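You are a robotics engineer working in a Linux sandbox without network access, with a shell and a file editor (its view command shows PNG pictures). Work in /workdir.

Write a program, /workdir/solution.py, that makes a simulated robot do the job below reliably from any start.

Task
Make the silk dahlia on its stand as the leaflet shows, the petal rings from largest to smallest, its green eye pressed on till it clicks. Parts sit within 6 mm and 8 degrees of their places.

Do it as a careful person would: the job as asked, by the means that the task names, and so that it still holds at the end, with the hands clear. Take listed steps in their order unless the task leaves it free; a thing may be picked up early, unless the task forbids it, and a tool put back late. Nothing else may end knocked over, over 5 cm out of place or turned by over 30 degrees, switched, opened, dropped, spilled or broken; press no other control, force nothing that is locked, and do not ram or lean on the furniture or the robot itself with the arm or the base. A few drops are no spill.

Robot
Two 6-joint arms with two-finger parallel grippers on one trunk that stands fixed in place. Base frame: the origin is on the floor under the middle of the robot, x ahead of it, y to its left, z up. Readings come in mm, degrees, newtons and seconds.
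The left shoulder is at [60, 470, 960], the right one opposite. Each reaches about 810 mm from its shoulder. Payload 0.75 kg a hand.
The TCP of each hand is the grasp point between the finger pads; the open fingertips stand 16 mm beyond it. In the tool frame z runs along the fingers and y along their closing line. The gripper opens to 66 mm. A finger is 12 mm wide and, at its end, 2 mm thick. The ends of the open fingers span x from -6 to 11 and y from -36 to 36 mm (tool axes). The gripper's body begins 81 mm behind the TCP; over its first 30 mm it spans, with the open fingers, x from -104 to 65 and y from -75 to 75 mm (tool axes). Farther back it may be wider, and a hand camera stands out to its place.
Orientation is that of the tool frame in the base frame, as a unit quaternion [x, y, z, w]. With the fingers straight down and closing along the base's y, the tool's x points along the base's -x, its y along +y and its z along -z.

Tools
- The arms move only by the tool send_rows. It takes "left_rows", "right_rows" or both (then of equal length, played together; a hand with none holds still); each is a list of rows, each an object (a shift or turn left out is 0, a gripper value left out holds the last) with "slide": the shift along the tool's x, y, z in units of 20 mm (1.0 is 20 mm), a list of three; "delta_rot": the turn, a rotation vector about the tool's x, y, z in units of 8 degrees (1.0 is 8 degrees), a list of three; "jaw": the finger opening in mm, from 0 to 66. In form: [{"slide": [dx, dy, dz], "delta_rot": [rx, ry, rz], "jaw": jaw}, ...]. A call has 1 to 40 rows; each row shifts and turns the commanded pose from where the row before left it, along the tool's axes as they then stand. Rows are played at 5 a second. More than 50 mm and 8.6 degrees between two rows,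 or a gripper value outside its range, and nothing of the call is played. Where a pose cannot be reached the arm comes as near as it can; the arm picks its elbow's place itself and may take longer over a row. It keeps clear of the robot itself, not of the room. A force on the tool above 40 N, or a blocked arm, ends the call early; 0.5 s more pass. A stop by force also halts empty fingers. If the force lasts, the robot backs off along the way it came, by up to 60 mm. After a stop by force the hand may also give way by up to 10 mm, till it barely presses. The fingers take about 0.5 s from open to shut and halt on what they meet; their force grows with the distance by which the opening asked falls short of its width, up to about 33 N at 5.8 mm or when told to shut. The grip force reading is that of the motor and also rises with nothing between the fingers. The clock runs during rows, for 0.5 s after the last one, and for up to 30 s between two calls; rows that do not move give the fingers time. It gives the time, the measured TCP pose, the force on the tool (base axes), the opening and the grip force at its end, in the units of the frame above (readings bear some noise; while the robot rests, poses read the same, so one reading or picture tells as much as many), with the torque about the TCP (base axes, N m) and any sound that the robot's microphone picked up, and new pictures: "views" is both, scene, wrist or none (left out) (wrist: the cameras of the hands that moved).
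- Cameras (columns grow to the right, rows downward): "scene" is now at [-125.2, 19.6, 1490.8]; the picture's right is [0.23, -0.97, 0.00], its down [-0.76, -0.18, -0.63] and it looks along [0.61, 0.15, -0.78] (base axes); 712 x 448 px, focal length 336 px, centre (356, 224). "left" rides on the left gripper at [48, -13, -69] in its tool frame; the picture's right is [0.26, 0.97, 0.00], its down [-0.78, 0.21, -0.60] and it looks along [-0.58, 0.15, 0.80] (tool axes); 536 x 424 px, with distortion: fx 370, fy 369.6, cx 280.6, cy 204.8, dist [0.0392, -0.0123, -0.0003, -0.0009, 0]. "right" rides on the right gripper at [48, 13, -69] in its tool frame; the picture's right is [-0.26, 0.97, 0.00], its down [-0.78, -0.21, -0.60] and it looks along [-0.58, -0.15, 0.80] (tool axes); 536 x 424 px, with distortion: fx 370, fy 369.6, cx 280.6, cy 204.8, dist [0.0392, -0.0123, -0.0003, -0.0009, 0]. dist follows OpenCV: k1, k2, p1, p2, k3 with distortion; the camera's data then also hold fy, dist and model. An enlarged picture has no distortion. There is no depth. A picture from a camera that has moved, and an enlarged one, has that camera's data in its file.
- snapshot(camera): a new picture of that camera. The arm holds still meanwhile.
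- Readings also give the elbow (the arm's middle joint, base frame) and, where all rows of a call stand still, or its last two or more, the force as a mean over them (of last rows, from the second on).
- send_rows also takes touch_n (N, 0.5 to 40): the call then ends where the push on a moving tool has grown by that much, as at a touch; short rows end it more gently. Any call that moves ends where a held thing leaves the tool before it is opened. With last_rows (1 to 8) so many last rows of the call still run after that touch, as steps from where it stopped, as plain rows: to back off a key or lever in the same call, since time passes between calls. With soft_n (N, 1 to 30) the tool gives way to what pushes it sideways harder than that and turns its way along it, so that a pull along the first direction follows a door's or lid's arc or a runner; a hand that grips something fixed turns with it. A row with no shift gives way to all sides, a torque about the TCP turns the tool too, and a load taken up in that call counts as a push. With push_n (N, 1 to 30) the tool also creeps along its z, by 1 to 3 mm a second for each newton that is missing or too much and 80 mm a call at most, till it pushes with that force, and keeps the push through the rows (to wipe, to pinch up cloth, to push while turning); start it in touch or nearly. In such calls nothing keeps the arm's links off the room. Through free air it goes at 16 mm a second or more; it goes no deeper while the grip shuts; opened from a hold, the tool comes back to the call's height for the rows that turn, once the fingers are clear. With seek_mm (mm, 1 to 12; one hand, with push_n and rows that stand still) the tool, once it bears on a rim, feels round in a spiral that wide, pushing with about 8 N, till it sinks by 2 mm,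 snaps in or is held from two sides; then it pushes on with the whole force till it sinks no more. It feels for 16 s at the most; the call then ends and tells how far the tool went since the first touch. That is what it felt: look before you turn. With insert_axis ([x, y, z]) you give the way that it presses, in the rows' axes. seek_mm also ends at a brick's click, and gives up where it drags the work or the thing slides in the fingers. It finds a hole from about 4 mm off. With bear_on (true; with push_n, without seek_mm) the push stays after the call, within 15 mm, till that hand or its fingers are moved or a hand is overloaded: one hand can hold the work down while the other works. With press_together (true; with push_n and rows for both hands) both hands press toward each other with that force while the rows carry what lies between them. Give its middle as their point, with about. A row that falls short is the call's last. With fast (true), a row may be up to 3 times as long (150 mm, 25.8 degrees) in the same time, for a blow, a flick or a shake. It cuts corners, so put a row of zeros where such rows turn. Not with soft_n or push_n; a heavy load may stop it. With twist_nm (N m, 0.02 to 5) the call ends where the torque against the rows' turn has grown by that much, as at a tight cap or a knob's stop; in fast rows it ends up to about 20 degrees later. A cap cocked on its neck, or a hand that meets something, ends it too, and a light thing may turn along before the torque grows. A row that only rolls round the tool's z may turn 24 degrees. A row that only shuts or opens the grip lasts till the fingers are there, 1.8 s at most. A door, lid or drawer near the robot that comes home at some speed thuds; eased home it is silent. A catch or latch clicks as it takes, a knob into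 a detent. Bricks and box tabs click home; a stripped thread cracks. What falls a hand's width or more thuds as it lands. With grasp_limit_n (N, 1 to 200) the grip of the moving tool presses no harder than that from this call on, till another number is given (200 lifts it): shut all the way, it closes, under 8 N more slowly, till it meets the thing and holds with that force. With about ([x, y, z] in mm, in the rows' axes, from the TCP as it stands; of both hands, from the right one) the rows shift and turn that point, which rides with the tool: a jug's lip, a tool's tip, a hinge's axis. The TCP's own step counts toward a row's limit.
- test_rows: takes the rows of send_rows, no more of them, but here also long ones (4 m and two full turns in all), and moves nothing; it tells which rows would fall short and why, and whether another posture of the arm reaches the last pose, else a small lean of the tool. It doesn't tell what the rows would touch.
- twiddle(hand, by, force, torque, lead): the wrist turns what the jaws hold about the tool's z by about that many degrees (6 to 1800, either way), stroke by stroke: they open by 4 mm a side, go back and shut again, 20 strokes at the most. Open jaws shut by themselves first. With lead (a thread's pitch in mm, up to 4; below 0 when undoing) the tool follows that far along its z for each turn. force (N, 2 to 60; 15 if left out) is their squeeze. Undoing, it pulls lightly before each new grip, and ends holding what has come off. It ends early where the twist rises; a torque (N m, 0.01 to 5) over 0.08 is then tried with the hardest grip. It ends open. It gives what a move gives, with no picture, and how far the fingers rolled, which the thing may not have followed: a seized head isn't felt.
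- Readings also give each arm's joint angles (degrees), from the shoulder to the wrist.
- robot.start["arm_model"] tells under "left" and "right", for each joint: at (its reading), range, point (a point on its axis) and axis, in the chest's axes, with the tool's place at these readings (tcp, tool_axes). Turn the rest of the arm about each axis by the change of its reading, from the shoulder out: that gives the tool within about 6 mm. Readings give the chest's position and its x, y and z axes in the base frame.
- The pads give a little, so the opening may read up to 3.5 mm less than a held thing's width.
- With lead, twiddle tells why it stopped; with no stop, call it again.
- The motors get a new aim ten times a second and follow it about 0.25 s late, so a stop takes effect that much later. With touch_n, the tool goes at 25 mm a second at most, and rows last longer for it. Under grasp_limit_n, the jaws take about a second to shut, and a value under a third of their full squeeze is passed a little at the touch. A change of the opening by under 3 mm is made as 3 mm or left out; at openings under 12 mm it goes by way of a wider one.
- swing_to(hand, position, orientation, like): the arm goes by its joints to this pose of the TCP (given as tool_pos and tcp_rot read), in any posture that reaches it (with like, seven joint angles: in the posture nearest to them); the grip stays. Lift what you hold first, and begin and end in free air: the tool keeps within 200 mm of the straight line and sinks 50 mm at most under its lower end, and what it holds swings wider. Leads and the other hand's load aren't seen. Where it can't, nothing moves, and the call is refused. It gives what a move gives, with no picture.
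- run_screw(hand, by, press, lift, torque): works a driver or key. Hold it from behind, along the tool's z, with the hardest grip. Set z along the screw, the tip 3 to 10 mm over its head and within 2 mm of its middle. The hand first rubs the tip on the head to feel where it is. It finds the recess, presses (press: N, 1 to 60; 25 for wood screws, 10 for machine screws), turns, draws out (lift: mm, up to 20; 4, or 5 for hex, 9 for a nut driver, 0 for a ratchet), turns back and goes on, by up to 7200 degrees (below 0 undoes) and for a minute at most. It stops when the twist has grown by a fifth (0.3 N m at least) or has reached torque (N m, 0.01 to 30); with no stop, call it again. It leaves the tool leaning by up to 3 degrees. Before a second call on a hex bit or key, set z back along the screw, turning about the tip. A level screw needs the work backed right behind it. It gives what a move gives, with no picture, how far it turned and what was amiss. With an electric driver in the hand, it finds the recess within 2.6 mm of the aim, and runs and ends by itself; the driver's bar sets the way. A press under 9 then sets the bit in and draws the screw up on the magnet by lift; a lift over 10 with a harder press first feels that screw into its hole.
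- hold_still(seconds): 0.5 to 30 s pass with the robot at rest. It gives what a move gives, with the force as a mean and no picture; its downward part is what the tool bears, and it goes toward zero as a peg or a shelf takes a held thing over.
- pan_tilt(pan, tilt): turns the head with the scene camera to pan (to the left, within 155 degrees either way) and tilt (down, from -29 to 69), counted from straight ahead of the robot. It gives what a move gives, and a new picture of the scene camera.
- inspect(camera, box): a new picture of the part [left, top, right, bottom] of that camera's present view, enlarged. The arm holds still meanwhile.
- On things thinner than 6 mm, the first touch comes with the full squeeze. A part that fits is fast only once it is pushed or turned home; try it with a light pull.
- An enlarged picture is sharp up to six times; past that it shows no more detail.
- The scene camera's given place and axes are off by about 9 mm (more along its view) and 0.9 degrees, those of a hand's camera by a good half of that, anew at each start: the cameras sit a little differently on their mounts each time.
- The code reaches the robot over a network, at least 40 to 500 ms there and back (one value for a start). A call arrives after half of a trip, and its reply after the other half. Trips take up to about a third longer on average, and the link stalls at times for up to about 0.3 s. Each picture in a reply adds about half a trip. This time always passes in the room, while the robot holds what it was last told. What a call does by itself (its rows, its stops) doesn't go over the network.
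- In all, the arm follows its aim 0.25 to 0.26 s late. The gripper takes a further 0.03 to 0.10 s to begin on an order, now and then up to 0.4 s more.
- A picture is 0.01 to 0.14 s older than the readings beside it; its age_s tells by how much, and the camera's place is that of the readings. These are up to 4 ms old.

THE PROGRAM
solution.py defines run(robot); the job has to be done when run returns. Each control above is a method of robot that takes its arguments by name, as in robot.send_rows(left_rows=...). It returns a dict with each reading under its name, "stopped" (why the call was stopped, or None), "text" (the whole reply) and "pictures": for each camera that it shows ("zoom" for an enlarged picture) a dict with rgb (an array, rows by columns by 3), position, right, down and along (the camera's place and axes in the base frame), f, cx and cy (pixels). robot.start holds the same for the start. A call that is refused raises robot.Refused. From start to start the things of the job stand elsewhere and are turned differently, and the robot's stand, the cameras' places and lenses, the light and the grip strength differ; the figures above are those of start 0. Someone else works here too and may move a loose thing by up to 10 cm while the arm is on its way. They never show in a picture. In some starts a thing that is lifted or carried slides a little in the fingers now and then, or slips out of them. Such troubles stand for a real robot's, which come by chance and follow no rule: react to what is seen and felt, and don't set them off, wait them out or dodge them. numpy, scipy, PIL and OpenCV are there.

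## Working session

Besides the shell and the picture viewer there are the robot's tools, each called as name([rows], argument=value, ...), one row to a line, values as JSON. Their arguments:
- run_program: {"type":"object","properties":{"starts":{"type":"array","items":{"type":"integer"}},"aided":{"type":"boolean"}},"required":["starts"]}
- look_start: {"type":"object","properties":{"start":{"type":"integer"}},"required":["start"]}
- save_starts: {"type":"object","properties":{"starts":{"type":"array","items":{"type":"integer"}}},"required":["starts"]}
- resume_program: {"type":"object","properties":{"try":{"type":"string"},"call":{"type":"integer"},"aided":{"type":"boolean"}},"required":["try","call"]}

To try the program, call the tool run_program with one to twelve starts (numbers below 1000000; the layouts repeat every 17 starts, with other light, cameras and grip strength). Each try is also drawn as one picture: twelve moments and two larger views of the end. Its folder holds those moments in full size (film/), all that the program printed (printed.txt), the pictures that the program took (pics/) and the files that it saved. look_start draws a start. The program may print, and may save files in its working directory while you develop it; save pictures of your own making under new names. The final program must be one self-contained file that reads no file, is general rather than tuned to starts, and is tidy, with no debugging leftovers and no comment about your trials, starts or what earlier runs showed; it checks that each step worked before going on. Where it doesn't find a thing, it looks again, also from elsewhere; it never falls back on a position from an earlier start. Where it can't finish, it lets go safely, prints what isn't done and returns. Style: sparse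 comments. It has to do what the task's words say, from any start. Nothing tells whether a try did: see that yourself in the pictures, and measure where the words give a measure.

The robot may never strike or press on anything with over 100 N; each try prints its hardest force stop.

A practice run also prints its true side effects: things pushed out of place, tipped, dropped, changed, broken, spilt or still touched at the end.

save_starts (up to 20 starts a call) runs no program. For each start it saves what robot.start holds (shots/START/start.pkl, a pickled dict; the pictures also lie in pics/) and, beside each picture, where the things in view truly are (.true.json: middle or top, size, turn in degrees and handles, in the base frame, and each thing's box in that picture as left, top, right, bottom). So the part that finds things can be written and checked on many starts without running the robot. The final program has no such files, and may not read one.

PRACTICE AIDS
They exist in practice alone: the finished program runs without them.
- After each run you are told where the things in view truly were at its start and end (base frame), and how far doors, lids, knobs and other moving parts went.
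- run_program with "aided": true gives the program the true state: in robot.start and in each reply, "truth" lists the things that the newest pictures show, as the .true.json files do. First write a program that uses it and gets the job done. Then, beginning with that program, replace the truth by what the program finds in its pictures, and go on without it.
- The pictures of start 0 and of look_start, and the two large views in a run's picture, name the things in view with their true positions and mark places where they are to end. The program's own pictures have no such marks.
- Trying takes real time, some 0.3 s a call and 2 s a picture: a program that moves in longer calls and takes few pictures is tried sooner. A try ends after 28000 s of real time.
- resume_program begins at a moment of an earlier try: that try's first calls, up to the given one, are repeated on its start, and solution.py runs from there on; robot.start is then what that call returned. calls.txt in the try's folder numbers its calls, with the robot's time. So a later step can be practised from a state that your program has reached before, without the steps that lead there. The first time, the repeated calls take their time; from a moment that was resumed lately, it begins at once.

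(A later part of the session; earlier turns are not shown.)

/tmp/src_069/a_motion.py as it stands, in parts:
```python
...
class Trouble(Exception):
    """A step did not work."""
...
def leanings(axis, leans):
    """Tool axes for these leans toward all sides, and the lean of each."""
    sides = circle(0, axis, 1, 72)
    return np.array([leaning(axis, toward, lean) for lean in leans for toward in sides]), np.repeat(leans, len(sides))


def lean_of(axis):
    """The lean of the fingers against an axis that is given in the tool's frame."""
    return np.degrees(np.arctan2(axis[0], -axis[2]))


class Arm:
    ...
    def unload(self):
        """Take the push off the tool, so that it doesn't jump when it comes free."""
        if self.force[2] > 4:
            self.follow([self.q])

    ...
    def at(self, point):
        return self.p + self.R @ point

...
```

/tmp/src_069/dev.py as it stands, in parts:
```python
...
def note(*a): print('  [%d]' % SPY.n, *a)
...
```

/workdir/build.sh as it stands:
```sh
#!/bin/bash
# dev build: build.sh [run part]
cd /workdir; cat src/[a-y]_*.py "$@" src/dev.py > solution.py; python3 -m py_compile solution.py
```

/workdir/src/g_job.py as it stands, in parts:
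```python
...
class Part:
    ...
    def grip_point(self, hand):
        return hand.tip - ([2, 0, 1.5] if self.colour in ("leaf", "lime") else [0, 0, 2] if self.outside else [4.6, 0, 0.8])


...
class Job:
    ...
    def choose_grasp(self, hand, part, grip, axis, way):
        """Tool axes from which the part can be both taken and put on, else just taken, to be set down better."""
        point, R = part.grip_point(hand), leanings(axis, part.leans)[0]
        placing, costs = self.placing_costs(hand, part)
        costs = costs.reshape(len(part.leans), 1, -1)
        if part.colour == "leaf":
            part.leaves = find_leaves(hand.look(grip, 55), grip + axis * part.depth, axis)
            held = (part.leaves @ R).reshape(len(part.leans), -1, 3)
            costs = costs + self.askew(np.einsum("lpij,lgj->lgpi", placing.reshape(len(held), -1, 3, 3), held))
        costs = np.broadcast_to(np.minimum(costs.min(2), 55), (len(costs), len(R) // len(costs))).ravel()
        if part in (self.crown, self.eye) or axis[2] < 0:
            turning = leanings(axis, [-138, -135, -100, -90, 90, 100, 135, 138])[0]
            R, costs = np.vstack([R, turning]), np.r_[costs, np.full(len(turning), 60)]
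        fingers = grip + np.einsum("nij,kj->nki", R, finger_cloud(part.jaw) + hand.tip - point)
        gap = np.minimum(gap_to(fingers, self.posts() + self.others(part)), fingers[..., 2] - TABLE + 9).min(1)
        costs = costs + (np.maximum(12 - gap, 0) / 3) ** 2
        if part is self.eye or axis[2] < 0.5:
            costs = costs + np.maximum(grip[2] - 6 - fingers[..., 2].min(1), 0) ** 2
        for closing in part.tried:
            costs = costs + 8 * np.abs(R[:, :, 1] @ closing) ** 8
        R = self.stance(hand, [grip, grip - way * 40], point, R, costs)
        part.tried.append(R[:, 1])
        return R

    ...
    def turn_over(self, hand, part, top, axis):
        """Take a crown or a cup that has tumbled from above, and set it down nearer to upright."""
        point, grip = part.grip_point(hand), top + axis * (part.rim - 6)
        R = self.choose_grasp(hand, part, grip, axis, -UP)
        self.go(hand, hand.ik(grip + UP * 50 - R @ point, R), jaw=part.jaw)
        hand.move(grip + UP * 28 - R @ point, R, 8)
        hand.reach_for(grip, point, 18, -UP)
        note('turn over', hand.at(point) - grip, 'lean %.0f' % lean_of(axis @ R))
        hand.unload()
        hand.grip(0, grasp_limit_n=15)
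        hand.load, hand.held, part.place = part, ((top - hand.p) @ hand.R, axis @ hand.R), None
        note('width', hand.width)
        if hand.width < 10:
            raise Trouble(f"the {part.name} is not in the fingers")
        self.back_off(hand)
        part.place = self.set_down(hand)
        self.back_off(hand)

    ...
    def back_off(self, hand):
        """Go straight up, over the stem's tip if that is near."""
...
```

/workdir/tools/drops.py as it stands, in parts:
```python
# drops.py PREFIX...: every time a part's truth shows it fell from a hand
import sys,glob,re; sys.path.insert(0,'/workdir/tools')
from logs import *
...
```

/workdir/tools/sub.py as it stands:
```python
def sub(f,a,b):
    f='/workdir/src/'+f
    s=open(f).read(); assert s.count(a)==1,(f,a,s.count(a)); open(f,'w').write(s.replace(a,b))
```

```bash
cd /workdir; for d in runs/071*; do echo "## $d"; sed -n '/== flip/,$p' $d/notes.txt | grep -v "  view\|in hand\|covered" | cut -c1-170; done
```

```text
## runs/071_start1
== flip ['62 mm ring']
  [203] at [-0.    0.23  0.61] up -0.5 [-4.4 -2.7  1.1] tilt 0 lean 42
  [206] NOTE flip 147.67302824764735 [ 450.5 -574.5  860. ]
  [218] NOTE flipped [([444.0, -554.0, 754.0], 180)]
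== one ['62 mm ring']
  [236] at [-0.48  0.49  0.64] up -0.8 [-1.2 -0.1  1.2] tilt 0 lean 39
  [249] turn over [-0.03 -0.04  0.45] lean -138
  [250] width 54.3
  [251] STOP stopped in row 5 (right hand): the held thing left the tool; the commanded pose is now the measured one
  [252] set down 62 mm ring [ 400.5 -149.5  770.1] tilt 88
  [264] TROUBLE the 62 mm ring lay upside down
  [279] SURVEY 62 mm ring [ 400.5 -149.5  770.1] [ 426.38 -539.24  757.  ]
  [300] at [-0.82 -0.1   1.11] up -1.4 [-1.7 -0.3  2.5] tilt 0 lean 39
  [314] turn over [2.89 2.36 1.36] lean -138
  [316] width 46.4
  [317] STOP stopped in row 3 (right hand): the held thing left the tool; the commanded pose is now the measured one
  [318] set down 62 mm ring [ 400.5  -149.5   769.55] tilt 87
  [329] TROUBLE the 62 mm ring lay upside down
  [344] SURVEY 62 mm ring [ 400.5  -149.5   769.55] [ 423.97 -544.15  757.  ]
  [360] at [ 0.67  0.34 -0.21] up 0.6 [-1.7 -0.3  1.3] tilt 0 lean 39
  [372] turn over [-0.23 -0.41 -0.22] lean -138
  [373] width 54.1
  [374] STOP stopped in row 4 (right hand): the held thing left the tool; the commanded pose is now the measured one
  [375] set down 62 mm ring [ 400.5  -149.5   770.96] tilt 90
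  [386] TROUBLE the 62 mm ring lay upside down
  [401] SURVEY 62 mm ring [ 400.5  -149.5   770.96] [ 423.88 -545.59  757.  ]
  [417] at [-0.37  1.02  1.12] up -1.1 [-2.6  0.6  1.9] tilt 0 lean 39
  [430] turn over [-0.41  0.81 -1.55] lean -138
  [431] width 56.8
  [432] STOP stopped in row 4 (right hand): the held thing left the tool; the commanded pose is now the measured one
  [433] STOP stopped in row 3 (right hand): the held thing left the tool; the commanded pose is now the measured one
  [433] TROUBLE stopped in row 3 (right hand): the held thing left the tool; the commanded pose is now the measured one
  [464] at [-0.21  0.03 -0.05] up -0.1 [0.7 0.3 1.6] tilt 0 lean 39
  [477] turn over [-0.29 -0.03 -0.27] lean -138
  [478] width 54.5
  [479] STOP stopped in row 6 (right hand): the held thing left the tool; the commanded pose is now the measured one
  [480] set down 62 mm ring [ 400.5  -149.5   769.92] tilt 87
  [492] TROUBLE the 62 mm ring lay upside down
  [507] SURVEY 62 mm ring [ 400.5  -149.5   769.92] [ 429.57 -547.31  757.  ]
  [525] at [ 0.32 -0.34  0.69] up -0.3 [-2.1  0.   1.4] tilt 0 lean 39
  [537] turn over [ 0.22 -0.49 -0.84] lean -138
  [538] width 54.9
  [539] STOP stopped in row 4 (right hand): the held thing left the tool; the commanded pose is now the measured one
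  [540] set down 62 mm ring [ 400.5  -149.5   770.75] tilt 89
  [551] TROUBLE the 62 mm ring lay upside down
  [565] SURVEY 62 mm ring [ 400.5  -149.5   770.75] [ 434.36 -550.71  757.  ]
  [581] at [-0.33  0.37  0.29] up -0.4 [-2.5 -0.6  1.4] tilt 0 lean 39
  [593] turn over [ 1.05 -0.27  0.54] lean -138
  [594] width 54.3
  [595] STOP stopped in row 5 (right hand): the held thing left the tool; the commanded pose is now the measured one
  [596] set down 62 mm ring [ 400.5  -149.5   770.17] tilt 88
  [608] TROUBLE the 62 mm ring lay upside down
  [623] SURVEY 62 mm ring [ 400.5  -149.5   770.17] [ 435.   -549.72  757.  ]
  [642] at [-0.32 -0.93  0.51] up -0.6 [-1.6  1.   0.8] tilt 0 lean 39
  [656] turn over [-0.6  -1.02 -2.45] lean -138
  [657] width 59.3
  [658] set down 62 mm ring [ 400.5  -149.5   770.62] tilt 89
  [670] TROUBLE the 62 mm ring lay upside down
  [701] at [ 0.3  -0.33 -0.19] up 0.3 [-4.9 -2.8  2.4] tilt 0 lean 36
  [706] NOTE picked [([420.0, -162.0, 780.0], 1)]
  [711] set down 62 mm ring [ 525.5  -549.5   746.16] tilt 13
== flip ['48 mm ring']
  [748] at [ 0.15 -0.32  0.79] up -0.5 [-3.5 -0.5  2.6] tilt 0 lean 42
  [751] NOTE flip 147.93575296335348 [ 525.5 -124.5  860. ]
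  [754] HEARD thud
  [764] NOTE flipped [([507.0, -129.0, 752.0], 180)]
== one ['48 mm ring']
  [781] at [-0.1   1.13 -0.4 ] up 0.3 [-1.  -0.4  0.8] tilt 0 lean 39
  [793] turn over [-0.27  0.08 -0.15] lean -138
  [794] width 35.9
  [795] STOP stopped in row 5 (right hand): the held thing left the tool; the commanded pose is now the measured one
  [796] set down 48 mm ring [ 400.5  -149.5   764.99] tilt 93
  [808] TROUBLE the 48 mm ring lay upside down
  [823] SURVEY 48 mm ring [ 400.5  -149.5   764.99] [ 505.74 -128.07  757.  ]
  [841] at [-0.54  0.61  0.68] up -0.8 [-1.4 -0.2  0.8] tilt 0 lean 24
  [853] turn over [0.45 0.36 0.03] lean -138
  [854] width 37.8
  [855] STOP stopped in row 5 (right hand): the held thing left the tool; the commanded pose is now the measured one
  [856] set down 48 mm ring [ 400.5  -149.5   765.13] tilt 93
  [867] TROUBLE the 48 mm ring lay upside down
  [882] SURVEY 48 mm ring [ 400.5  -149.5   765.13] [ 510.59 -127.1   757.  ]
  [898] at [-1.74 -0.24  1.47] up -2.2 [-6.1 -3.   2.6] tilt 0 lean 39
  [912] at [-0.41  0.82  0.41] up -0.6 [-5.8 -2.1  1.7] tilt 0 lean 39
  [925] turn over [ 0.12 -0.78 -1.39] lean -138
  [926] width 43.9
  [927] set down 48 mm ring [ 400.5  -149.5   764.82] tilt 92
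  [939] TROUBLE the 48 mm ring lay upside down
  [954] SURVEY 48 mm ring [ 400.5  -149.5   764.82] [ 426.18 -163.    757.  ]
  [982] at [0.12 0.62 0.4 ] up -0.2 [ 6.3  5.5 -2.1] tilt 57 lean 42
  [983] TROUBLE the 48 mm ring is not in the fingers
  [1015] at [-0.47  0.13  1.77] up -1.8 [-1.2 -0.6  0.1] tilt 0 lean 21
  [1020] NOTE picked [([407.0, -147.0, 778.0], 1)]
  [1025] set down 48 mm ring [ 425.5  -524.5   745.99] tilt 11
END calls 1054 cpu 294
rss 503
## runs/071_start14
== flip ['62 mm ring']
  [192] at [ 0.08  0.32 -0.43] up 0.4 [-2.5 -3.7  1.6] tilt 36 lean 42
  [195] NOTE flip 146.91681993420266 [ 500.5 -449.5  860. ]
  [197] HEARD thud
  [207] NOTE flipped [([491.0, -435.0, 754.0], 180)]
== one ['62 mm ring']
  [226] at [-0.2   0.15 -0.07] up -0.1 [ 0.1 -0.4  0.5] tilt 0 lean 39
  [239] turn over [-1.03 -0.53 -1.64] lean -138
  [240] width 55.3
  [241] STOP stopped in row 4 (right hand): the held thing left the tool; the commanded pose is now the measured one
  [242] set down 62 mm ring [ 525.5  -524.5   771.23] tilt 91
  [253] TROUBLE the 62 mm ring lay upside down
  [268] SURVEY 62 mm ring [ 525.5  -524.5   771.23] [ 464.86 -423.52  757.  ]
  [285] at [-0.77  0.61  1.1 ] up -1.3 [-4.9  0.2  0.2] tilt 0 lean 33
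  [299] turn over [-0.36 -0.11 -0.03] lean -138
  [300] width 51.8
  [301] STOP stopped in row 4 (right hand): the held thing left the tool; the commanded pose is now the measured one
  [302] set down 62 mm ring [ 525.5  -549.5   770.93] tilt 90
  [313] TROUBLE the 62 mm ring lay upside down
  [328] SURVEY 62 mm ring [ 525.5  -549.5   770.93] [ 453.46 -428.24  757.  ]
  [337] TROUBLE the 62 mm ring has moved
  [352] SURVEY 62 mm ring [ 453.46 -428.24  757.  ] [ 513.44 -376.84  757.  ]
  [368] at [-0.05  0.7   0.94] up -0.8 [-5.1 -2.6  1.5] tilt 0 lean 36
  [381] turn over [-0.9  -0.56 -0.6 ] lean -138
  [382] width 52.9
  [383] STOP stopped in row 4 (right hand): the held thing left the tool; the commanded pose is now the measured one
  [384] set down 62 mm ring [ 525.5  -499.5   770.14] tilt 88
  [396] TROUBLE the 62 mm ring lay upside down
  [411] SURVEY 62 mm ring [ 525.5  -499.5   770.14] [ 517.76 -376.77  757.  ]
  [428] at [0.26 0.83 1.14] up -0.9 [-5.4 -1.   1.5] tilt 0 lean 24
  [444] turn over [ 0.17 -0.16 -0.87] lean -138
  [445] width 55.0
  [446] STOP stopped in row 4 (right hand): the held thing left the tool; the commanded pose is now the measured one
  [447] set down 62 mm ring [ 525.5  -499.5   770.06] tilt 88
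  [458] TROUBLE the 62 mm ring lay upside down
  [473] SURVEY 62 mm ring [ 525.5  -499.5   770.06] [ 520.57 -380.09  757.  ]
  [492] at [0.12 0.67 0.72] up -0.5 [-2.6 -1.2  1.4] tilt 0 lean 39
  [506] turn over [-0.13 -0.37  0.08] lean -138
  [507] width 49.8
  [508] STOP stopped in row 4 (right hand): the held thing left the tool; the commanded pose is now the measured one
  [509] set down 62 mm ring [ 525.5  -499.5   770.79] tilt 89
  [521] TROUBLE the 62 mm ring lay upside down
  [536] SURVEY 62 mm ring [ 525.5  -499.5   770.79] [ 527.19 -380.75  757.  ]
  [552] at [-0.61 -0.79 -0.15] up -0.3 [-1.1  0.   2.9] tilt 0 lean 39
  [565] turn over [ 0.2  -0.65  0.34] lean -138
  [566] width 51.7
  [567] STOP stopped in row 5 (right hand): the held thing left the tool; the commanded pose is now the measured one
  [568] set down 62 mm ring [ 525.5  -499.5   770.81] tilt 90
  [579] TROUBLE the 62 mm ring lay upside down
  [594] SURVEY 62 mm ring [ 525.5  -499.5   770.81] [ 528.21 -380.01  757.  ]
  [610] at [-1.23  0.14  1.47] up -1.9 [-1.4 -1.2  2.6] tilt 0 lean 39
  [622] turn over [ 0.22 -0.72 -0.86] lean -138
  [623] width 53.1
  [624] STOP stopped in row 4 (right hand): the held thing left the tool; the commanded pose is now the measured one
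  [625] set down 62 mm ring [ 525.5  -499.5   770.84] tilt 90
  [637] TROUBLE the 62 mm ring lay upside down
  [652] SURVEY 62 mm ring [ 525.5  -499.5   770.84] [ 527.02 -380.85  757.  ]
  [668] at [-0.66 -0.57  0.31] up -0.7 [-2.2  0.   1.6] tilt 0 lean 39
  [681] turn over [ 0.42  0.36 -0.34] lean -138
  [682] width 49.6
  [683] STOP stopped in row 5 (right hand): the held thing left the tool; the commanded pose is now the measured one
  [684] set down 62 mm ring [ 525.5  -499.5   770.66] tilt 89
  [695] TROUBLE the 62 mm ring lay upside down
  [710] SURVEY 62 mm ring [ 525.5  -499.5   770.66] [ 529.24 -378.69  757.  ]
  [726] at [ 0.11  0.23 -0.04] up 0.1 [-3.3 -0.8  2.5] tilt 0 lean 39
  [739] turn over [-0.61 -0.68 -0.95] lean -138
  [740] width 49.1
  [741] STOP stopped in row 5 (right hand): the held thing left the tool; the commanded pose is now the measured one
  [742] set down 62 mm ring [ 525.5  -499.5   770.74] tilt 89
  [754] TROUBLE the 62 mm ring lay upside down
  [755] NOTE FAILED the 62 mm ring lay upside down [([563.0, -395.0, 754.0], 180)]
  [770] SURVEY 62 mm ring [ 525.5  -499.5   770.74] [ 536.92 -378.9   757.  ]
== flip ['48 mm ring']
  [787] at [-1.06 -0.2   0.14] up -0.8 [-1.  -2.3  1.4] tilt 0 lean 42
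  [790] NOTE flip 148.38222697005813 [ 475.5 -524.5  860. ]
  [792] HEARD thud
  [802] NOTE flipped [([427.0, -479.0, 752.0], 0)]
== flip ['48 mm ring']
  [819] at [-1.44  0.68  0.16] up -1.1 [-4.5  1.6  2.1] tilt 0 lean 42
  [822] NOTE flip 148.05753011065562 [ 525.5 -524.5  860. ]
  [825] HEARD thud
  [835] NOTE flipped [([518.0, -518.0, 752.0], 180)]
== one ['48 mm ring']
  [852] at [-0.47  0.58  0.94] up -1.0 [-2.   1.2  2.2] tilt 0 lean 39
  [864] turn over [-0.12 -0.16 -0.62] lean -138
  [865] width 38.1
  [866] STOP stopped in row 4 (right hand): the held thing left the tool; the commanded pose is now the measured one
  [867] set down 48 mm ring [ 450.5 -424.5  764.7] tilt 92
  [878] TROUBLE the 48 mm ring lay upside down
  [893] SURVEY 48 mm ring [ 450.5 -424.5  764.7] [ 512.54 -513.25  757.  ]
  [909] at [0.33 0.53 0.54] up -0.2 [-3.8 -0.6  1.8] tilt 0 lean 39
  [922] turn over [-0.87 -0.02 -0.65] lean -138
  [923] width 35.6
  [924] STOP stopped in row 4 (right hand): the held thing left the tool; the commanded pose is now the measured one
  [925] set down 48 mm ring [ 450.5  -424.5   764.49] tilt 91
  [937] TROUBLE the 48 mm ring lay upside down
  [952] SURVEY 48 mm ring [ 450.5  -424.5   764.49] [ 520.3  -510.34  757.  ]
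  [969] at [-0.5   0.23 -0.22] up -0.0 [-1.  -0.9  1.6] tilt 0 lean 24
  [983] turn over [ 0.81  0.01 -0.95] lean -138
  [984] width 40.5
  [985] STOP stopped in row 4 (right hand): the held thing left the tool; the commanded pose is now the measured one
  [986] set down 48 mm ring [ 450.5  -424.5   764.64] tilt 92
  [997] TROUBLE the 48 mm ring lay upside down
  [1012] SURVEY 48 mm ring [ 450.5  -424.5   764.64] [ 523.21 -512.28  757.  ]
  [1029] at [-1.22 -0.02  0.74] up -1.3 [-2.6  0.2  2.1] tilt 0 lean 39
  [1042] turn over [ 0.22  0.52 -0.66] lean -138
  [1043] width 39.8
  [1044] STOP stopped in row 4 (right hand): the held thing left the tool; the commanded pose is now the measured one
  [1045] set down 48 mm ring [ 475.5  -449.5   764.04] tilt 90
  [1056] TROUBLE the 48 mm ring lay upside down
  [1071] SURVEY 48 mm ring [ 475.5  -449.5   764.04] [ 523.21 -514.22  757.  ]
  [1087] at [ 0.4  -0.2   0.02] up 0.2 [-0.8 -0.3  2.4] tilt 0 lean 27
  [1099] turn over [0.14 0.07 0.67] lean -138
  [1100] width 37.5
  [1101] STOP stopped in row 4 (right hand): the held thing left the tool; the commanded pose is now the measured one
  [1102] set down 48 mm ring [ 475.5  -449.5   764.76] tilt 92
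  [1113] TROUBLE the 48 mm ring lay upside down
  [1128] SURVEY 48 mm ring [ 475.5  -449.5   764.76] [ 527.09 -517.13  757.  ]
  [1147] at [-1.38  0.71  2.2 ] up -2.6 [-2.6 -0.1  0.9] tilt 0 lean 33
  [1159] at [-0.21 -0.29 -0.54] up 0.3 [-4.2 -0.5  2.2] tilt 0 lean 33
  [1174] turn over [-1.18  0.   -0.45] lean -138
  [1175] width 38.2
  [1176] STOP stopped in row 4 (right hand): the held thing left the tool; the commanded pose is now the measured one
  [1177] set down 48 mm ring [ 475.5  -449.5   764.62] tilt 92
  [1188] TROUBLE the 48 mm ring lay upside down
  [1203] SURVEY 48 mm ring [ 475.5  -449.5   764.62] [ 527.09 -521.01  757.  ]
  [1220] at [ 0.05 -0.2  -0.23] up 0.2 [-4.8  0.   1.1] tilt 0 lean 24
  [1233] turn over [ 0.1  -0.66  0.02] lean -138
  [1234] width 38.4
  [1235] STOP stopped in row 5 (right hand): the held thing left the tool; the commanded pose is now the measured one
  [1236] set down 48 mm ring [ 475.5  -449.5   764.67] tilt 92
  [1248] TROUBLE the 48 mm ring lay upside down
  [1263] SURVEY 48 mm ring [ 475.5  -449.5   764.67] [ 536.79 -517.13  757.  ]
  [1284] at [ 0.01 -0.79  0.54] up -0.4 [-1.5 -0.2  1.6] tilt 0 lean 39
  [1298] turn over [0.44 0.66 0.06] lean -138
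  [1299] width 33.5
  [1300] STOP stopped in row 3 (right hand): the held thing left the tool; the commanded pose is now the measured one
  [1301] set down 48 mm ring [ 475.5  -449.5   763.98] tilt 90
  [1312] TROUBLE the 48 mm ring lay upside down
  [1327] SURVEY 48 mm ring [ 475.5  -449.5   763.98] [ 536.79 -524.89  757.  ]
  [1344] at [1.09 0.01 0.44] up 0.0 [-7.7  1.2  2.2] tilt 0 lean 24
  [1358] turn over [-0.79  0.18 -0.35] lean -138
  [1359] width 40.2
  [1360] STOP stopped in row 4 (right hand): the held thing left the tool; the commanded pose is now the measured one
  [1361] set down 48 mm ring [ 475.5  -449.5   764.72] tilt 92
  [1373] TROUBLE the 48 mm ring lay upside down
  [1388] SURVEY 48 mm ring [ 475.5  -449.5   764.72] [ 540.67 -521.98  757.  ]
  [1406] at [-0.05  0.4  -0.56] up 0.4 [-2.7 -0.7  1.4] tilt 0 lean 39
  [1418] turn over [0.55 0.66 0.42] lean -138
  [1419] width 38.2
  [1420] STOP stopped in row 4 (right hand): the held thing left the tool; the commanded pose is now the measured one
  [1421] set down 48 mm ring [ 475.5  -449.5   764.08] tilt 90
  [1432] TROUBLE the 48 mm ring lay upside down
  [1433] NOTE FAILED the 48 mm ring lay upside down [([550.0, -538.0, 752.0], 180)]
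  [1448] SURVEY 48 mm ring [ 475.5  -449.5   764.08] [ 537.76 -530.71  757.  ]
END calls 1456 cpu 458
rss 551
## runs/071_start5
== flip ['62 mm ring']
  [197] at [-0.31  0.2  -0.11] up -0.1 [-2.1 -1.8  1.3] tilt 34 lean 42
  [200] NOTE flip 148.03392231269584 [ 500.5 -549.5  860. ]
  [202] HEARD thud
  [212] NOTE flipped [([491.0, -538.0, 754.0], 180)]
== one ['62 mm ring']
  [230] at [ 0.77  0.2  -0.2 ] up 0.6 [-1.2 -0.3  2.2] tilt 0 lean 39
  [242] turn over [3.37 0.63 2.93] lean -138
  [244] width 49.9
  [245] STOP stopped in row 4 (right hand): the held thing left the tool; the commanded pose is now the measured one
  [246] set down 62 mm ring [ 600.5  -524.5   773.36] tilt 96
  [258] TROUBLE the 62 mm ring lay upside down
  [273] SURVEY 62 mm ring [ 600.5  -524.5   773.36] [ 480.68 -519.34  757.  ]
  [289] at [-1.09 -0.11  0.29] up -0.8 [-0.7 -0.2  0.8] tilt 0 lean 30
  [302] turn over [-0.14 -0.07 -0.4 ] lean 138
  [303] width 55.9
  [304] STOP stopped in row 5 (right hand): the held thing left the tool; the commanded pose is now the measured one
  [305] set down 62 mm ring [ 400.5  -549.5   770.95] tilt 90
  [316] TROUBLE the 62 mm ring lay upside down
  [331] SURVEY 62 mm ring [ 400.5  -549.5   770.95] [ 480.95 -520.05  757.  ]
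  [348] at [ 0.52 -0.27 -0.35] up 0.6 [-1.5  0.3  2.4] tilt 0 lean 39
  [363] turn over [ 0.38 -0.14 -1.58] lean -138
  [364] width 57.2
  [365] set down 62 mm ring [ 400.5  -549.5   770.17] tilt 88
  [376] TROUBLE the 62 mm ring lay upside down
  [391] SURVEY 62 mm ring [ 400.5  -549.5   770.17] [ 399.58 -528.14  757.  ]
  [408] at [0.58 0.23 0.84] up -0.3 [-2.8  0.9  2. ] tilt 0 lean 39
  [413] NOTE picked [([403.0, -534.0, 782.0], 1)]
  [418] set down 62 mm ring [ 525.5  -524.5   746.24] tilt 13
== flip ['48 mm ring']
  [456] at [ 0.7   0.13 -0.09] up 0.5 [-1.  -0.2  2.1] tilt 0 lean 42
  [459] NOTE flip 148.8674138062069 [ 400.5 -549.5  860. ]
  [462] HEARD thud
  [473] NOTE flipped [([384.0, -543.0, 752.0], 180)]
== one ['48 mm ring']
  [491] at [ 0.38 -0.38 -0.31] up 0.5 [-1.5 -0.5  1.5] tilt 0 lean 39
  [503] turn over [-0.24 -0.04 -0.38] lean -138
  [504] width 42.1
  [505] STOP stopped in row 4 (right hand): the held thing left the tool; the commanded pose is now the measured one
  [506] set down 48 mm ring [ 350.5  -149.5   763.72] tilt 89
  [518] TROUBLE the 48 mm ring lay upside down
  [533] SURVEY 48 mm ring [ 350.5  -149.5   763.72] [ 369.91 -534.59  757.  ]
  [549] at [ 0.02  0.3  -0.38] up 0.3 [-1.   0.7  2.2] tilt 0 lean 39
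  [561] turn over [-0.42 -0.1   0.01] lean -138
  [562] width 39.5
  [563] STOP stopped in row 4 (right hand): the held thing left the tool; the commanded pose is now the measured one
  [564] set down 48 mm ring [ 350.5  -149.5   764.56] tilt 92
  [575] TROUBLE the 48 mm ring lay upside down
  [590] SURVEY 48 mm ring [ 350.5  -149.5   764.56] [ 369.91 -538.47  757.  ]
  [607] at [-0.08 -0.27  1.31] up -1.1 [-1.1  0.7  1.6] tilt 0 lean 39
  [620] turn over [ 0.12 -0.52 -0.92] lean -138
  [621] width 40.8
  [622] STOP stopped in row 4 (right hand): the held thing left the tool; the commanded pose is now the measured one
  [623] set down 48 mm ring [ 350.5  -149.5   764.47] tilt 91
  [634] TROUBLE the 48 mm ring lay upside down
  [649] SURVEY 48 mm ring [ 350.5  -149.5   764.47] [ 377.68 -539.44  757.  ]
  [665] at [0.08 0.13 0.24] up -0.1 [-1.2  0.   1.5] tilt 0 lean 39
  [677] turn over [-0.46  0.61 -0.09] lean -138
  [678] width 40.8
  [679] STOP stopped in row 5 (right hand): the held thing left the tool; the commanded pose is now the measured one
  [680] set down 48 mm ring [ 350.5  -149.5   764.73] tilt 92
  [692] TROUBLE the 48 mm ring lay upside down
  [707] SURVEY 48 mm ring [ 350.5  -149.5   764.73] [ 373.8  -541.38  757.  ]
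  [723] at [-0.13 -0.16 -0.37] up 0.3 [ 1.1 -0.3  1.8] tilt 0 lean 15
  [735] turn over [ 0.21 -0.25  0.29] lean -138
  [736] width 39.5
  [737] STOP stopped in row 4 (right hand): the held thing left the tool; the commanded pose is now the measured one
  [738] set down 48 mm ring [ 400.5  -149.5   764.67] tilt 92
  [749] TROUBLE the 48 mm ring lay upside down
  [764] SURVEY 48 mm ring [ 400.5  -149.5   764.67] [ 371.86 -543.33  757.  ]
  [781] at [ 0.32 -0.57 -0.05] up 0.2 [-1.4 -0.2  1.2] tilt 0 lean 39
  [793] turn over [-0.36  0.22 -0.11] lean -138
  [794] width 41.6
  [795] STOP stopped in row 4 (right hand): the held thing left the tool; the commanded pose is now the measured one
  [796] set down 48 mm ring [ 350.5  -149.5   764.51] tilt 92
  [808] TROUBLE the 48 mm ring lay upside down
  [823] SURVEY 48 mm ring [ 350.5  -149.5   764.51] [ 367.97 -539.44  757.  ]
  [839] at [ 0.23 -0.27 -0.03] up 0.2 [-2.2  0.   1.6] tilt 0 lean 39
  [854] turn over [-0.24 -0.71 -1.21] lean -138
  [855] width 39.8
  [856] STOP stopped in row 4 (right hand): the held thing left the tool; the commanded pose is now the measured one
  [857] set down 48 mm ring [ 350.5  -149.5   764.58] tilt 92
  [868] TROUBLE the 48 mm ring lay upside down
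  [883] SURVEY 48 mm ring [ 350.5  -149.5   764.58] [ 374.77 -542.35  757.  ]
  [900] at [-0.12  0.44  0.82] up -0.7 [-1.  -0.9  1. ] tilt 0 lean 39
  [912] turn over [-0.35  0.11 -0.26] lean -138
  [913] width 40.3
  [914] STOP stopped in row 4 (right hand): the held thing left the tool; the commanded pose is now the measured one
  [915] set down 48 mm ring [ 350.5  -149.5   764.39] tilt 91
  [927] TROUBLE the 48 mm ring lay upside down
  [942] SURVEY 48 mm ring [ 350.5  -149.5   764.39] [ 369.91 -540.41  757.  ]
  [958] at [-0.3  -0.01  0.24] up -0.4 [-2.4  0.4  1.6] tilt 0 lean 39
  [971] turn over [ 0.28 -0.2   0.14] lean -138
  [972] width 38.5
  [973] STOP stopped in row 4 (right hand): the held thing left the tool; the commanded pose is now the measured one
  [974] set down 48 mm ring [ 350.5  -149.5   764.76] tilt 92
  [985] TROUBLE the 48 mm ring lay upside down
  [1000] SURVEY 48 mm ring [ 350.5  -149.5   764.76] [ 373.8  -545.27  757.  ]
  [1016] at [0.96 0.05 0.56] up 0.2 [-3.2  0.8  1.3] tilt 0 lean 39
  [1028] turn over [-0.87 -0.34  0.08] lean -138
  [1029] width 35.9
  [1030] STOP stopped in row 4 (right hand): the held thing left the tool; the commanded pose is now the measured one
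  [1031] set down 48 mm ring [ 350.5  -149.5   764.59] tilt 92
  [1042] TROUBLE the 48 mm ring lay upside down
  [1043] NOTE FAILED the 48 mm ring lay upside down [([380.0, -553.0, 752.0], 180)]
  [1058] SURVEY 48 mm ring [ 350.5  -149.5   764.59] [ 381.56 -547.21  757.  ]
END calls 1066 cpu 335
rss 518
```

```bash
cd /workdir; cat > /tmp/e.py <<'E'
import sys; sys.path.insert(0,'/workdir/tools')
from sub import sub
sub('g_job.py','''        point, grip = part.grip_point(hand), top + axis * (part.rim - 6)
''','''        point, grip = part.grip_point(hand), top + axis * (part.rim - (2 if part in self.cups else 6))
''')
sub('g_job.py','''        note('width', hand.width)
        if hand.width < 10:
            raise Trouble(f"the {part.name} is not in the fingers")
        self.back_off(hand)
''','''        note('width', hand.width, hand.force)
        self.back_off(hand)
        if hand.width < 10:
            raise Trouble(f"the {part.name} is not in the fingers")
''')
sub('g_job.py','''hand.at(point) - grip, 'lean %.0f' % lean_of(axis @ R))
        hand.unload()''','''hand.at(point) - grip, hand.force, 'lean %.0f' % lean_of(axis @ R))
        hand.unload()''')
E
python3 /tmp/e.py; ./build.sh tools/flip.py; python3 -c "import solution" ; rm -f notes.txt
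```

```text
(no output)
```

run_program(starts=[5,14], aided=true)

```text
start 5: the program ran to its end; ended at 1581 s after 979 calls; force stops 0; side effects: none; picture: runs/072_start5/film.png
truly, at the start (base frame, mm): flower stand middle [405.0, -38.0, 760.0], turned -141.0 degrees; dahlia stem middle [558.0, -400.0, 837.0], turned -89.0 degrees; dahlia leaf collar middle [516.0, -283.0, 757.0], turned -89.0 degrees; dahlia leaf collar middle [583.0, -281.0, 757.0], turned -89.0 degrees; dahlia calyx middle [447.0, -244.0, 754.0], turned -89.0 degrees; petal ring middle [580.0, 367.0, 754.0], turned 178.0 degrees; petal ring middle [378.0, 138.0, 758.0], turned 118.0 degrees; petal ring middle [408.0, 365.0, 760.0], turned 174.0 degrees; petal ring middle [559.0, 180.0, 761.0], turned -61.0 degrees; petal ring middle [305.0, -257.0, 756.0], turned 18.0 degrees; petal ring middle [366.0, -424.0, 760.0], turned -12.0 degrees; stamen crown middle [465.0, -462.0, 747.0], turned -39.0 degrees; flower eye middle [514.0, -370.0, 755.0], turned 52.0 degrees; dahlia trimmings board middle [469.0, -324.0, 757.0], turned -89.0 degrees; dahlia parts board middle [448.0, 256.0, 747.0], turned -88.0 degrees; dahlia leaflet middle [756.0, -17.0, 873.0], turned -88.0 degrees
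truly, at the end (base frame, mm): flower stand middle [405.0, -38.0, 760.0], turned -141.0 degrees; dahlia stem middle [404.0, -37.0, 835.0], turned -28.0 degrees; dahlia leaf collar middle [516.0, -283.0, 757.0], turned -89.0 degrees; dahlia leaf collar middle [583.0, -281.0, 757.0], turned -89.0 degrees; dahlia calyx middle [447.0, -244.0, 754.0], turned -89.0 degrees; petal ring middle [580.0, 367.0, 754.0], turned 178.0 degrees; petal ring middle [378.0, 138.0, 758.0], turned 118.0 degrees; petal ring middle [408.0, 365.0, 760.0], turned 174.0 degrees; petal ring middle [559.0, 180.0, 761.0], turned -61.0 degrees; petal ring middle [492.0, -560.0, 754.0], turned 120.0 degrees; petal ring middle [609.0, -519.0, 752.0], turned 169.0 degrees; stamen crown middle [465.0, -462.0, 747.0], turned -39.0 degrees; flower eye middle [514.0, -370.0, 755.0], turned 52.0 degrees; dahlia trimmings board middle [469.0, -324.0, 757.0], turned -89.0 degrees; dahlia parts board middle [448.0, 256.0, 747.0], turned -88.0 degrees

start 14: the program ran to its end; ended at 835 s after 488 calls; force stops 0; side effects: none; picture: runs/072_start14/film.png
truly, at the start (base frame, mm): flower stand middle [392.0, 73.0, 760.0], turned 16.0 degrees; dahlia stem middle [552.0, -258.0, 837.0], turned -90.0 degrees; dahlia leaf collar middle [327.0, -309.0, 749.0], turned -4.0 degrees; dahlia leaf collar middle [593.0, -151.0, 757.0], turned 114.0 degrees; dahlia calyx middle [497.0, -93.0, 754.0], turned -120.0 degrees; petal ring middle [599.0, 510.0, 754.0], turned -91.0 degrees; petal ring middle [384.0, 259.0, 754.0], turned -108.0 degrees; petal ring middle [335.0, 464.0, 760.0], turned -133.0 degrees; petal ring middle [581.0, 309.0, 761.0], turned 169.0 degrees;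 petal ring middle [303.0, -124.0, 756.0], turned 54.0 degrees; petal ring middle [360.0, -225.0, 760.0], turned -90.0 degrees; stamen crown middle [459.0, -305.0, 752.0], turned -174.0 degrees; flower eye middle [600.0, -277.0, 755.0], turned 94.0 degrees; dahlia trimmings board middle [465.0, -180.0, 757.0], turned -90.0 degrees
truly, at the end (base frame, mm): flower stand middle [392.0, 73.0, 760.0], turned 16.0 degrees; dahlia stem middle [392.0, 74.0, 835.0], turned -20.0 degrees; dahlia leaf collar middle [327.0, -309.0, 749.0], turned -4.0 degrees; dahlia leaf collar middle [593.0, -151.0, 757.0], turned 114.0 degrees; dahlia calyx middle [497.0, -93.0, 754.0], turned -120.0 degrees; petal ring middle [599.0, 510.0, 754.0], turned -91.0 degrees; petal ring middle [384.0, 259.0, 754.0], turned -108.0 degrees; petal ring middle [335.0, 464.0, 760.0], turned -133.0 degrees; petal ring middle [581.0, 309.0, 761.0], turned 169.0 degrees; petal ring middle [504.0, -404.0, 754.0], turned -19.0 degrees; petal ring middle [478.0, -529.0, 752.0], turned 124.0 degrees; stamen crown middle [459.0, -305.0, 752.0], turned -174.0 degrees; flower eye middle [600.0, -277.0, 755.0], turned 94.0 degrees; dahlia parts board middle [474.0, 396.0, 747.0], turned -86.0 degrees
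```

```bash
cd /workdir; for d in runs/072*; do echo "## $d"; sed -n '/== flip/,$p' $d/notes.txt | grep -v "  view\|in hand\|covered\|SURVEY\|HEARD" | cut -c1-100 | head -60; done
```

```text
## runs/072_start14
== flip ['62 mm ring']
  [191] at [-0.21 -0.81  0.89] up -0.8 [-1.7 -4.   1.5] tilt 35 lean 42
  [194] NOTE flip 147.9570640081497 [ 500.5 -449.5  860. ]
  [206] NOTE flipped [([493.0, -437.0, 754.0], 180)]
== one ['62 mm ring']
  [225] at [-1.74 -0.01  1.67] up -2.4 [-4.   1.1  1.1] tilt 0 lean 39
  [236] at [-0.02 -0.29  1.05] up -0.8 [-3.   0.4 -0.1] tilt 0 lean 39
  [248] turn over [-0.01 -0.43  0.13] [-4.5 -2.1  6.5] lean -138
  [250] width 58.1 [-2.  -1.4  0.6]
  [251] set down 62 mm ring [ 525.5  -524.5   770.71] tilt 89
  [263] TROUBLE the 62 mm ring lay upside down
  [296] at [-0.03  0.05  0.14] up -0.1 [-1.9 -0.9  1.6] tilt 0 lean 36
  [301] NOTE picked [([532.0, -516.0, 781.0], 1)]
  [306] set down 62 mm ring [ 500.5  -399.5   745.89] tilt 11
== flip ['48 mm ring']
  [344] at [0.31 0.36 0.16] up 0.1 [-3.1 -1.   1.6] tilt 0 lean 42
  [347] NOTE flip 148.45868611539726 [ 475.5 -549.5  860. ]
  [359] NOTE flipped [([471.0, -536.0, 752.0], 180)]
== one ['48 mm ring']
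  [378] at [-0.9  -0.54  2.72] up -2.7 [-3.3  0.8  1.2] tilt 0 lean 36
  [388] at [ 0.01 -0.68  0.29] up -0.2 [-6.6  0.6  0.9] tilt 0 lean 36
  [402] turn over [-0.29  0.31  0.14] [-4.1  0.4  4.3] lean -138
  [404] width 45.1 [-1.5 -0.2  0.2]
  [405] set down 48 mm ring [ 550.5  -499.5   764.59] tilt 92
  [417] TROUBLE the 48 mm ring lay upside down
  [449] at [-1.69 -0.31  0.98] up -1.8 [-0.2  1.   0.8] tilt 0 lean 39
  [454] NOTE picked [([560.0, -487.0, 779.0], 1)]
  [459] set down 48 mm ring [ 475.5  -524.5   745.97] tilt 11
END calls 488 cpu 112
rss 474
## runs/072_start5
== flip ['62 mm ring']
  [208] at [-0.27 -1.12 -0.35] up 0.1 [-1.9 -2.2  0.4] tilt 33 lean 42
  [211] NOTE flip 147.8497538718525 [ 500.5 -574.5  860. ]
  [223] NOTE flipped [([492.0, -560.0, 754.0], 180)]
== one ['62 mm ring']
  [241] at [-0.37  0.72  1.08] up -1.1 [-2.  -0.2  2. ] tilt 0 lean 39
  [243] TROUBLE a place is out of the right hand's reach
  [274] at [-0.01  0.54 -0.11] up 0.1 [-2.3  0.   2.1] tilt 0 lean 39
  [276] TROUBLE a place is out of the right hand's reach
  [308] at [-0.33 -1.16  0.49] up -0.6 [-3.9 -0.7  1.8] tilt 0 lean 39
  [310] TROUBLE a place is out of the right hand's reach
  [344] at [-0.53 -0.02  2.38] up -2.3 [-1.3  0.4  1.5] tilt 0 lean 33
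  [354] at [-0.27  0.02  1.19] up -1.1 [-2.8 -0.5  1.3] tilt 0 lean 33
  [356] TROUBLE a place is out of the right hand's reach
  [387] at [-0.55  0.64  0.69] up -0.9 [-1.1  0.7  1.6] tilt 0 lean 39
  [389] TROUBLE a place is out of the right hand's reach
  [423] at [-0.87  0.95  1.31] up -1.5 [-0.3  0.1  1.7] tilt 0 lean 15
  [425] TROUBLE a place is out of the right hand's reach
  [458] at [-0.17 -0.46  1.67] up -1.4 [-2.2 -0.1  2. ] tilt 0 lean 39
  [460] TROUBLE a place is out of the right hand's reach
  [492] at [-0.92  0.53  0.68] up -1.1 [-1.9 -0.7  1.3] tilt 0 lean 39
  [494] TROUBLE a place is out of the right hand's reach
  [525] at [-0.18  0.33  0.17] up -0.2 [-3.4 -0.2  0.9] tilt 0 lean 33
  [527] TROUBLE a place is out of the right hand's reach
  [559] at [-0.23 -0.14  0.31] up -0.4 [ 0.3 -1.6  0.9] tilt 0 lean 36
  [561] TROUBLE a place is out of the right hand's reach
  [562] NOTE FAILED a place is out of the right hand's reach [([492.0, -560.0, 754.0], 180)]
== flip ['48 mm ring']
  [594] at [ 0.15 -0.12  0.05] up 0.1 [-2.7 -0.7  1.6] tilt 0 lean 42
  [597] NOTE flip 148.4369346385992 [ 625.5 -524.5  860. ]
  [610] NOTE flipped [([609.0, -519.0, 752.0], 180)]
== one ['48 mm ring']
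  [629] at [-1.2  -0.44  2.  ] up -2.3 [1.5 0.5 0.4] tilt 0 lean 33
  [638] at [-0.05  0.37  0.07] up -0.1 [-1.9 -0.6  1.9] tilt 0 lean 33
  [640] TROUBLE a place is out of the right hand's reach
  [672] at [-1.47  0.19  0.93] up -1.6 [-2.5  0.2  1.3] tilt 0 lean 39
  [674] TROUBLE a place is out of the right hand's reach
  [707] at [ 0.31 -0.72  0.51] up -0.3 [0.  0.1 1.1] tilt 0 lean 24
  [709] TROUBLE a place is out of the right hand's reach
  [745] at [-0.26 -1.1  -0.28] up 0.2 [-5.8  0.   0.1] tilt 0 lean 12
  [747] TROUBLE a place is out of the right hand's reach
  [779] at [-0.01 -0.77 -0.05] up 0.0 [-2.3  0.   1.1] tilt 0 lean 33
  [781] TROUBLE a place is out of the right hand's reach
  [815] at [-1.14 -1.04  0.54] up -1.1 [-0.6 -0.2  1.7] tilt 0 lean 39
  [817] TROUBLE a place is out of the right hand's reach
  [849] at [ 0.19 -0.72  0.47] up -0.3 [0.6 0.3 2.6] tilt 0 lean 24
  [851] TROUBLE a place is out of the right hand's reach
  [882] at [-0.27 -0.31  0.11] up -0.2 [-1.6 -0.5  1.8] tilt 0 lean 33
  [884] TROUBLE a place is out of the right hand's reach
  [917] at [-1.38 -0.51  1.11] up -1.7 [-3.2  0.5  2. ] tilt 0 lean 39
  [919] TROUBLE a place is out of the right hand's reach
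  [953] at [ 0.03 -0.79 -0.62] up 0.5 [0.7 0.5 1.2] tilt 0 lean 33
  [955] TROUBLE a place is out of the right hand's reach
  [956] NOTE FAILED a place is out of the right hand's reach [([609.0, -519.0, 752.0], 180)]
END calls 979 cpu 165
rss 543
```

```bash
cd /workdir; cat > /tmp/e.py <<'E'
import sys; sys.path.insert(0,'/workdir/tools')
from sub import sub
sub('g_job.py','''            turning = leanings(axis, [-138, -135, -100, -90, 90, 100, 135, 138])[0]
            R, costs = np.vstack([R, turning]), np.r_[costs, np.full(len(turning), 60)]
''','''            turning, leans = leanings(axis, np.outer([-1, 1], [90, 100, 135, 138, 141, 145]).ravel())
            R, costs = np.vstack([R, turning]), np.r_[costs, 60 + 4 * np.maximum(np.abs(leans) - 138, 0)]
''')
E
python3 /tmp/e.py; ./build.sh tools/flip.py; python3 -c "import solution" ; rm -f notes.txt
```

```text
(no output)
```

run_program(starts=[5,9,3], aided=true)

```text
start 5: the program ran to its end; ended at 823 s after 467 calls; force stops 0; side effects: none; picture: runs/073_start5/film.png
truly, at the start (base frame, mm): flower stand middle [405.0, -38.0, 760.0], turned -141.0 degrees; dahlia stem middle [558.0, -400.0, 837.0], turned -89.0 degrees; dahlia leaf collar middle [516.0, -283.0, 757.0], turned -89.0 degrees; dahlia leaf collar middle [583.0, -281.0, 757.0], turned -89.0 degrees; dahlia calyx middle [447.0, -244.0, 754.0], turned -89.0 degrees; petal ring middle [580.0, 367.0, 754.0], turned 178.0 degrees; petal ring middle [378.0, 138.0, 758.0], turned 118.0 degrees; petal ring middle [408.0, 365.0, 760.0], turned 174.0 degrees; petal ring middle [559.0, 180.0, 761.0], turned -61.0 degrees; petal ring middle [305.0, -257.0, 756.0], turned 18.0 degrees; petal ring middle [366.0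, -424.0, 760.0], turned -12.0 degrees; stamen crown middle [465.0, -462.0, 747.0], turned -39.0 degrees; flower eye middle [514.0, -370.0, 755.0], turned 52.0 degrees; dahlia trimmings board middle [469.0, -324.0, 757.0], turned -89.0 degrees; dahlia parts board middle [448.0, 256.0, 747.0], turned -88.0 degrees; dahlia leaflet middle [756.0, -17.0, 873.0], turned -88.0 degrees
truly, at the end (base frame, mm): flower stand middle [405.0, -38.0, 760.0], turned -141.0 degrees; dahlia stem middle [404.0, -39.0, 835.0], turned -29.0 degrees; dahlia leaf collar middle [516.0, -283.0, 757.0], turned -89.0 degrees; dahlia leaf collar middle [583.0, -281.0, 757.0], turned -89.0 degrees; dahlia calyx middle [447.0, -244.0, 754.0], turned -89.0 degrees; petal ring middle [580.0, 367.0, 754.0], turned 178.0 degrees; petal ring middle [378.0, 138.0, 758.0], turned 118.0 degrees; petal ring middle [408.0, 365.0, 760.0], turned 174.0 degrees; petal ring middle [559.0, 180.0, 761.0], turned -61.0 degrees; petal ring middle [574.0, -530.0, 754.0], turned 127.0 degrees; petal ring middle [474.0, -552.0, 752.0], turned 71.0 degrees; stamen crown middle [465.0, -462.0, 747.0], turned -39.0 degrees; flower eye middle [514.0, -370.0, 755.0], turned 52.0 degrees; dahlia trimmings board middle [469.0, -324.0, 757.0], turned -89.0 degrees; dahlia parts board middle [448.0, 256.0, 747.0], turned -88.0 degrees

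start 9: the program ran to its end; ended at 867 s after 530 calls; force stops 0; side effects: none; picture: runs/073_start9/film.png
truly, at the start (base frame, mm): flower stand middle [457.0, -10.0, 760.0], turned 129.0 degrees; dahlia stem middle [558.0, -321.0, 837.0], turned -91.0 degrees; dahlia leaf collar middle [521.0, -202.0, 757.0], turned -91.0 degrees; dahlia leaf collar middle [588.0, -203.0, 757.0], turned -91.0 degrees; dahlia calyx middle [453.0, -161.0, 754.0], turned -91.0 degrees; petal ring middle [547.0, 394.0, 754.0], turned -87.0 degrees; petal ring middle [397.0, 243.0, 758.0], turned -65.0 degrees; petal ring middle [367.0, 434.0, 760.0], turned -52.0 degrees; petal ring middle [580.0, 260.0, 761.0], turned 171.0 degrees; petal ring middle [336.0, -147.0, 762.0], turned 101.0 degrees; petal ring middle [608.0, -351.0, 760.0], turned -51.0 degrees; stamen crown middle [394.0, -346.0, 755.0], turned -153.0 degrees; flower eye middle [361.0, -231.0, 755.0], turned 22.0 degrees; dahlia trimmings board middle [472.0, -241.0, 757.0], turned -91.0 degrees; dahlia parts board middle [468.0, 334.0, 747.0], turned -87.0 degrees
truly, at the end (base frame, mm): flower stand middle [457.0, -10.0, 760.0], turned 129.0 degrees; dahlia stem middle [457.0, -9.0, 835.0], turned 107.0 degrees; dahlia leaf collar middle [521.0, -201.0, 757.0], turned -91.0 degrees; dahlia leaf collar middle [588.0, -202.0, 757.0], turned -91.0 degrees; dahlia calyx middle [454.0, -160.0, 754.0], turned -91.0 degrees; petal ring middle [547.0, 394.0, 754.0], turned -87.0 degrees; petal ring middle [397.0, 243.0, 758.0], turned -65.0 degrees; petal ring middle [367.0, 434.0, 760.0], turned -52.0 degrees; petal ring middle [580.0, 260.0, 761.0], turned 171.0 degrees; petal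 ring middle [432.0, -446.0, 754.0], turned -66.0 degrees; petal ring middle [532.0, -545.0, 752.0], turned 136.0 degrees; stamen crown middle [395.0, -346.0, 755.0], turned -153.0 degrees; flower eye middle [362.0, -231.0, 755.0], turned 22.0 degrees; dahlia parts board middle [468.0, 334.0, 747.0], turned -87.0 degrees

start 3: the program ran to its end; ended at 1170 s after 733 calls; force stops 0; side effects: none; picture: runs/073_start3/film.png
truly, at the start (base frame, mm): flower stand middle [493.0, 19.0, 760.0], turned -158.0 degrees; dahlia stem middle [552.0, -358.0, 837.0], turned -90.0 degrees; dahlia leaf collar middle [331.0, -362.0, 757.0], turned -92.0 degrees; dahlia leaf collar middle [609.0, -172.0, 757.0], turned 76.0 degrees; dahlia calyx middle [495.0, -223.0, 754.0], turned -100.0 degrees; petal ring middle [528.0, 413.0, 753.0], turned 37.0 degrees; petal ring middle [399.0, 179.0, 758.0], turned 96.0 degrees; petal ring middle [328.0, 416.0, 759.0], turned 157.0 degrees; petal ring middle [550.0, 214.0, 761.0], turned -90.0 degrees; petal ring middle [317.0, -190.0, 762.0], turned -174.0 degrees; petal ring middle [626.0, -331.0, 754.0], turned -90.0 degrees; stamen crown middle [555.0, -305.0, 755.0], turned 24.0 degrees; flower eye middle [477.0, -354.0, 755.0], turned -81.0 degrees; dahlia parts board middle [465.0, 290.0, 747.0], turned -90.0 degrees; dahlia trimmings board middle [465.0, -280.0, 757.0], turned -90.0 degrees; dahlia leaflet middle [772.0, 11.0, 873.0], turned -87.0 degrees
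truly, at the end (base frame, mm): flower stand middle [493.0, 19.0, 760.0], turned -158.0 degrees; dahlia stem middle [493.0, 20.0, 835.0], turned -107.0 degrees; dahlia leaf collar middle [331.0, -362.0, 757.0], turned -92.0 degrees; dahlia leaf collar middle [609.0, -172.0, 757.0], turned 76.0 degrees; dahlia calyx middle [495.0, -223.0, 754.0], turned -100.0 degrees; petal ring middle [528.0, 413.0, 753.0], turned 37.0 degrees; petal ring middle [399.0, 179.0, 758.0], turned 96.0 degrees; petal ring middle [328.0, 416.0, 759.0], turned 157.0 degrees; petal ring middle [550.0, 214.0, 761.0], turned -90.0 degrees; petal ring middle [496.0, -498.0, 754.0], turned 110.0 degrees; petal ring middle [343.0, -81.0, 752.0], turned -161.0 degrees; stamen crown middle [555.0, -305.0, 755.0], turned 24.0 degrees; flower eye middle [477.0, -354.0, 755.0], turned -81.0 degrees; dahlia trimmings board middle [465.0, -280.0, 757.0], turned -90.0 degrees; dahlia parts board middle [465.0, 290.0, 747.0], turned -90.0 degrees
```

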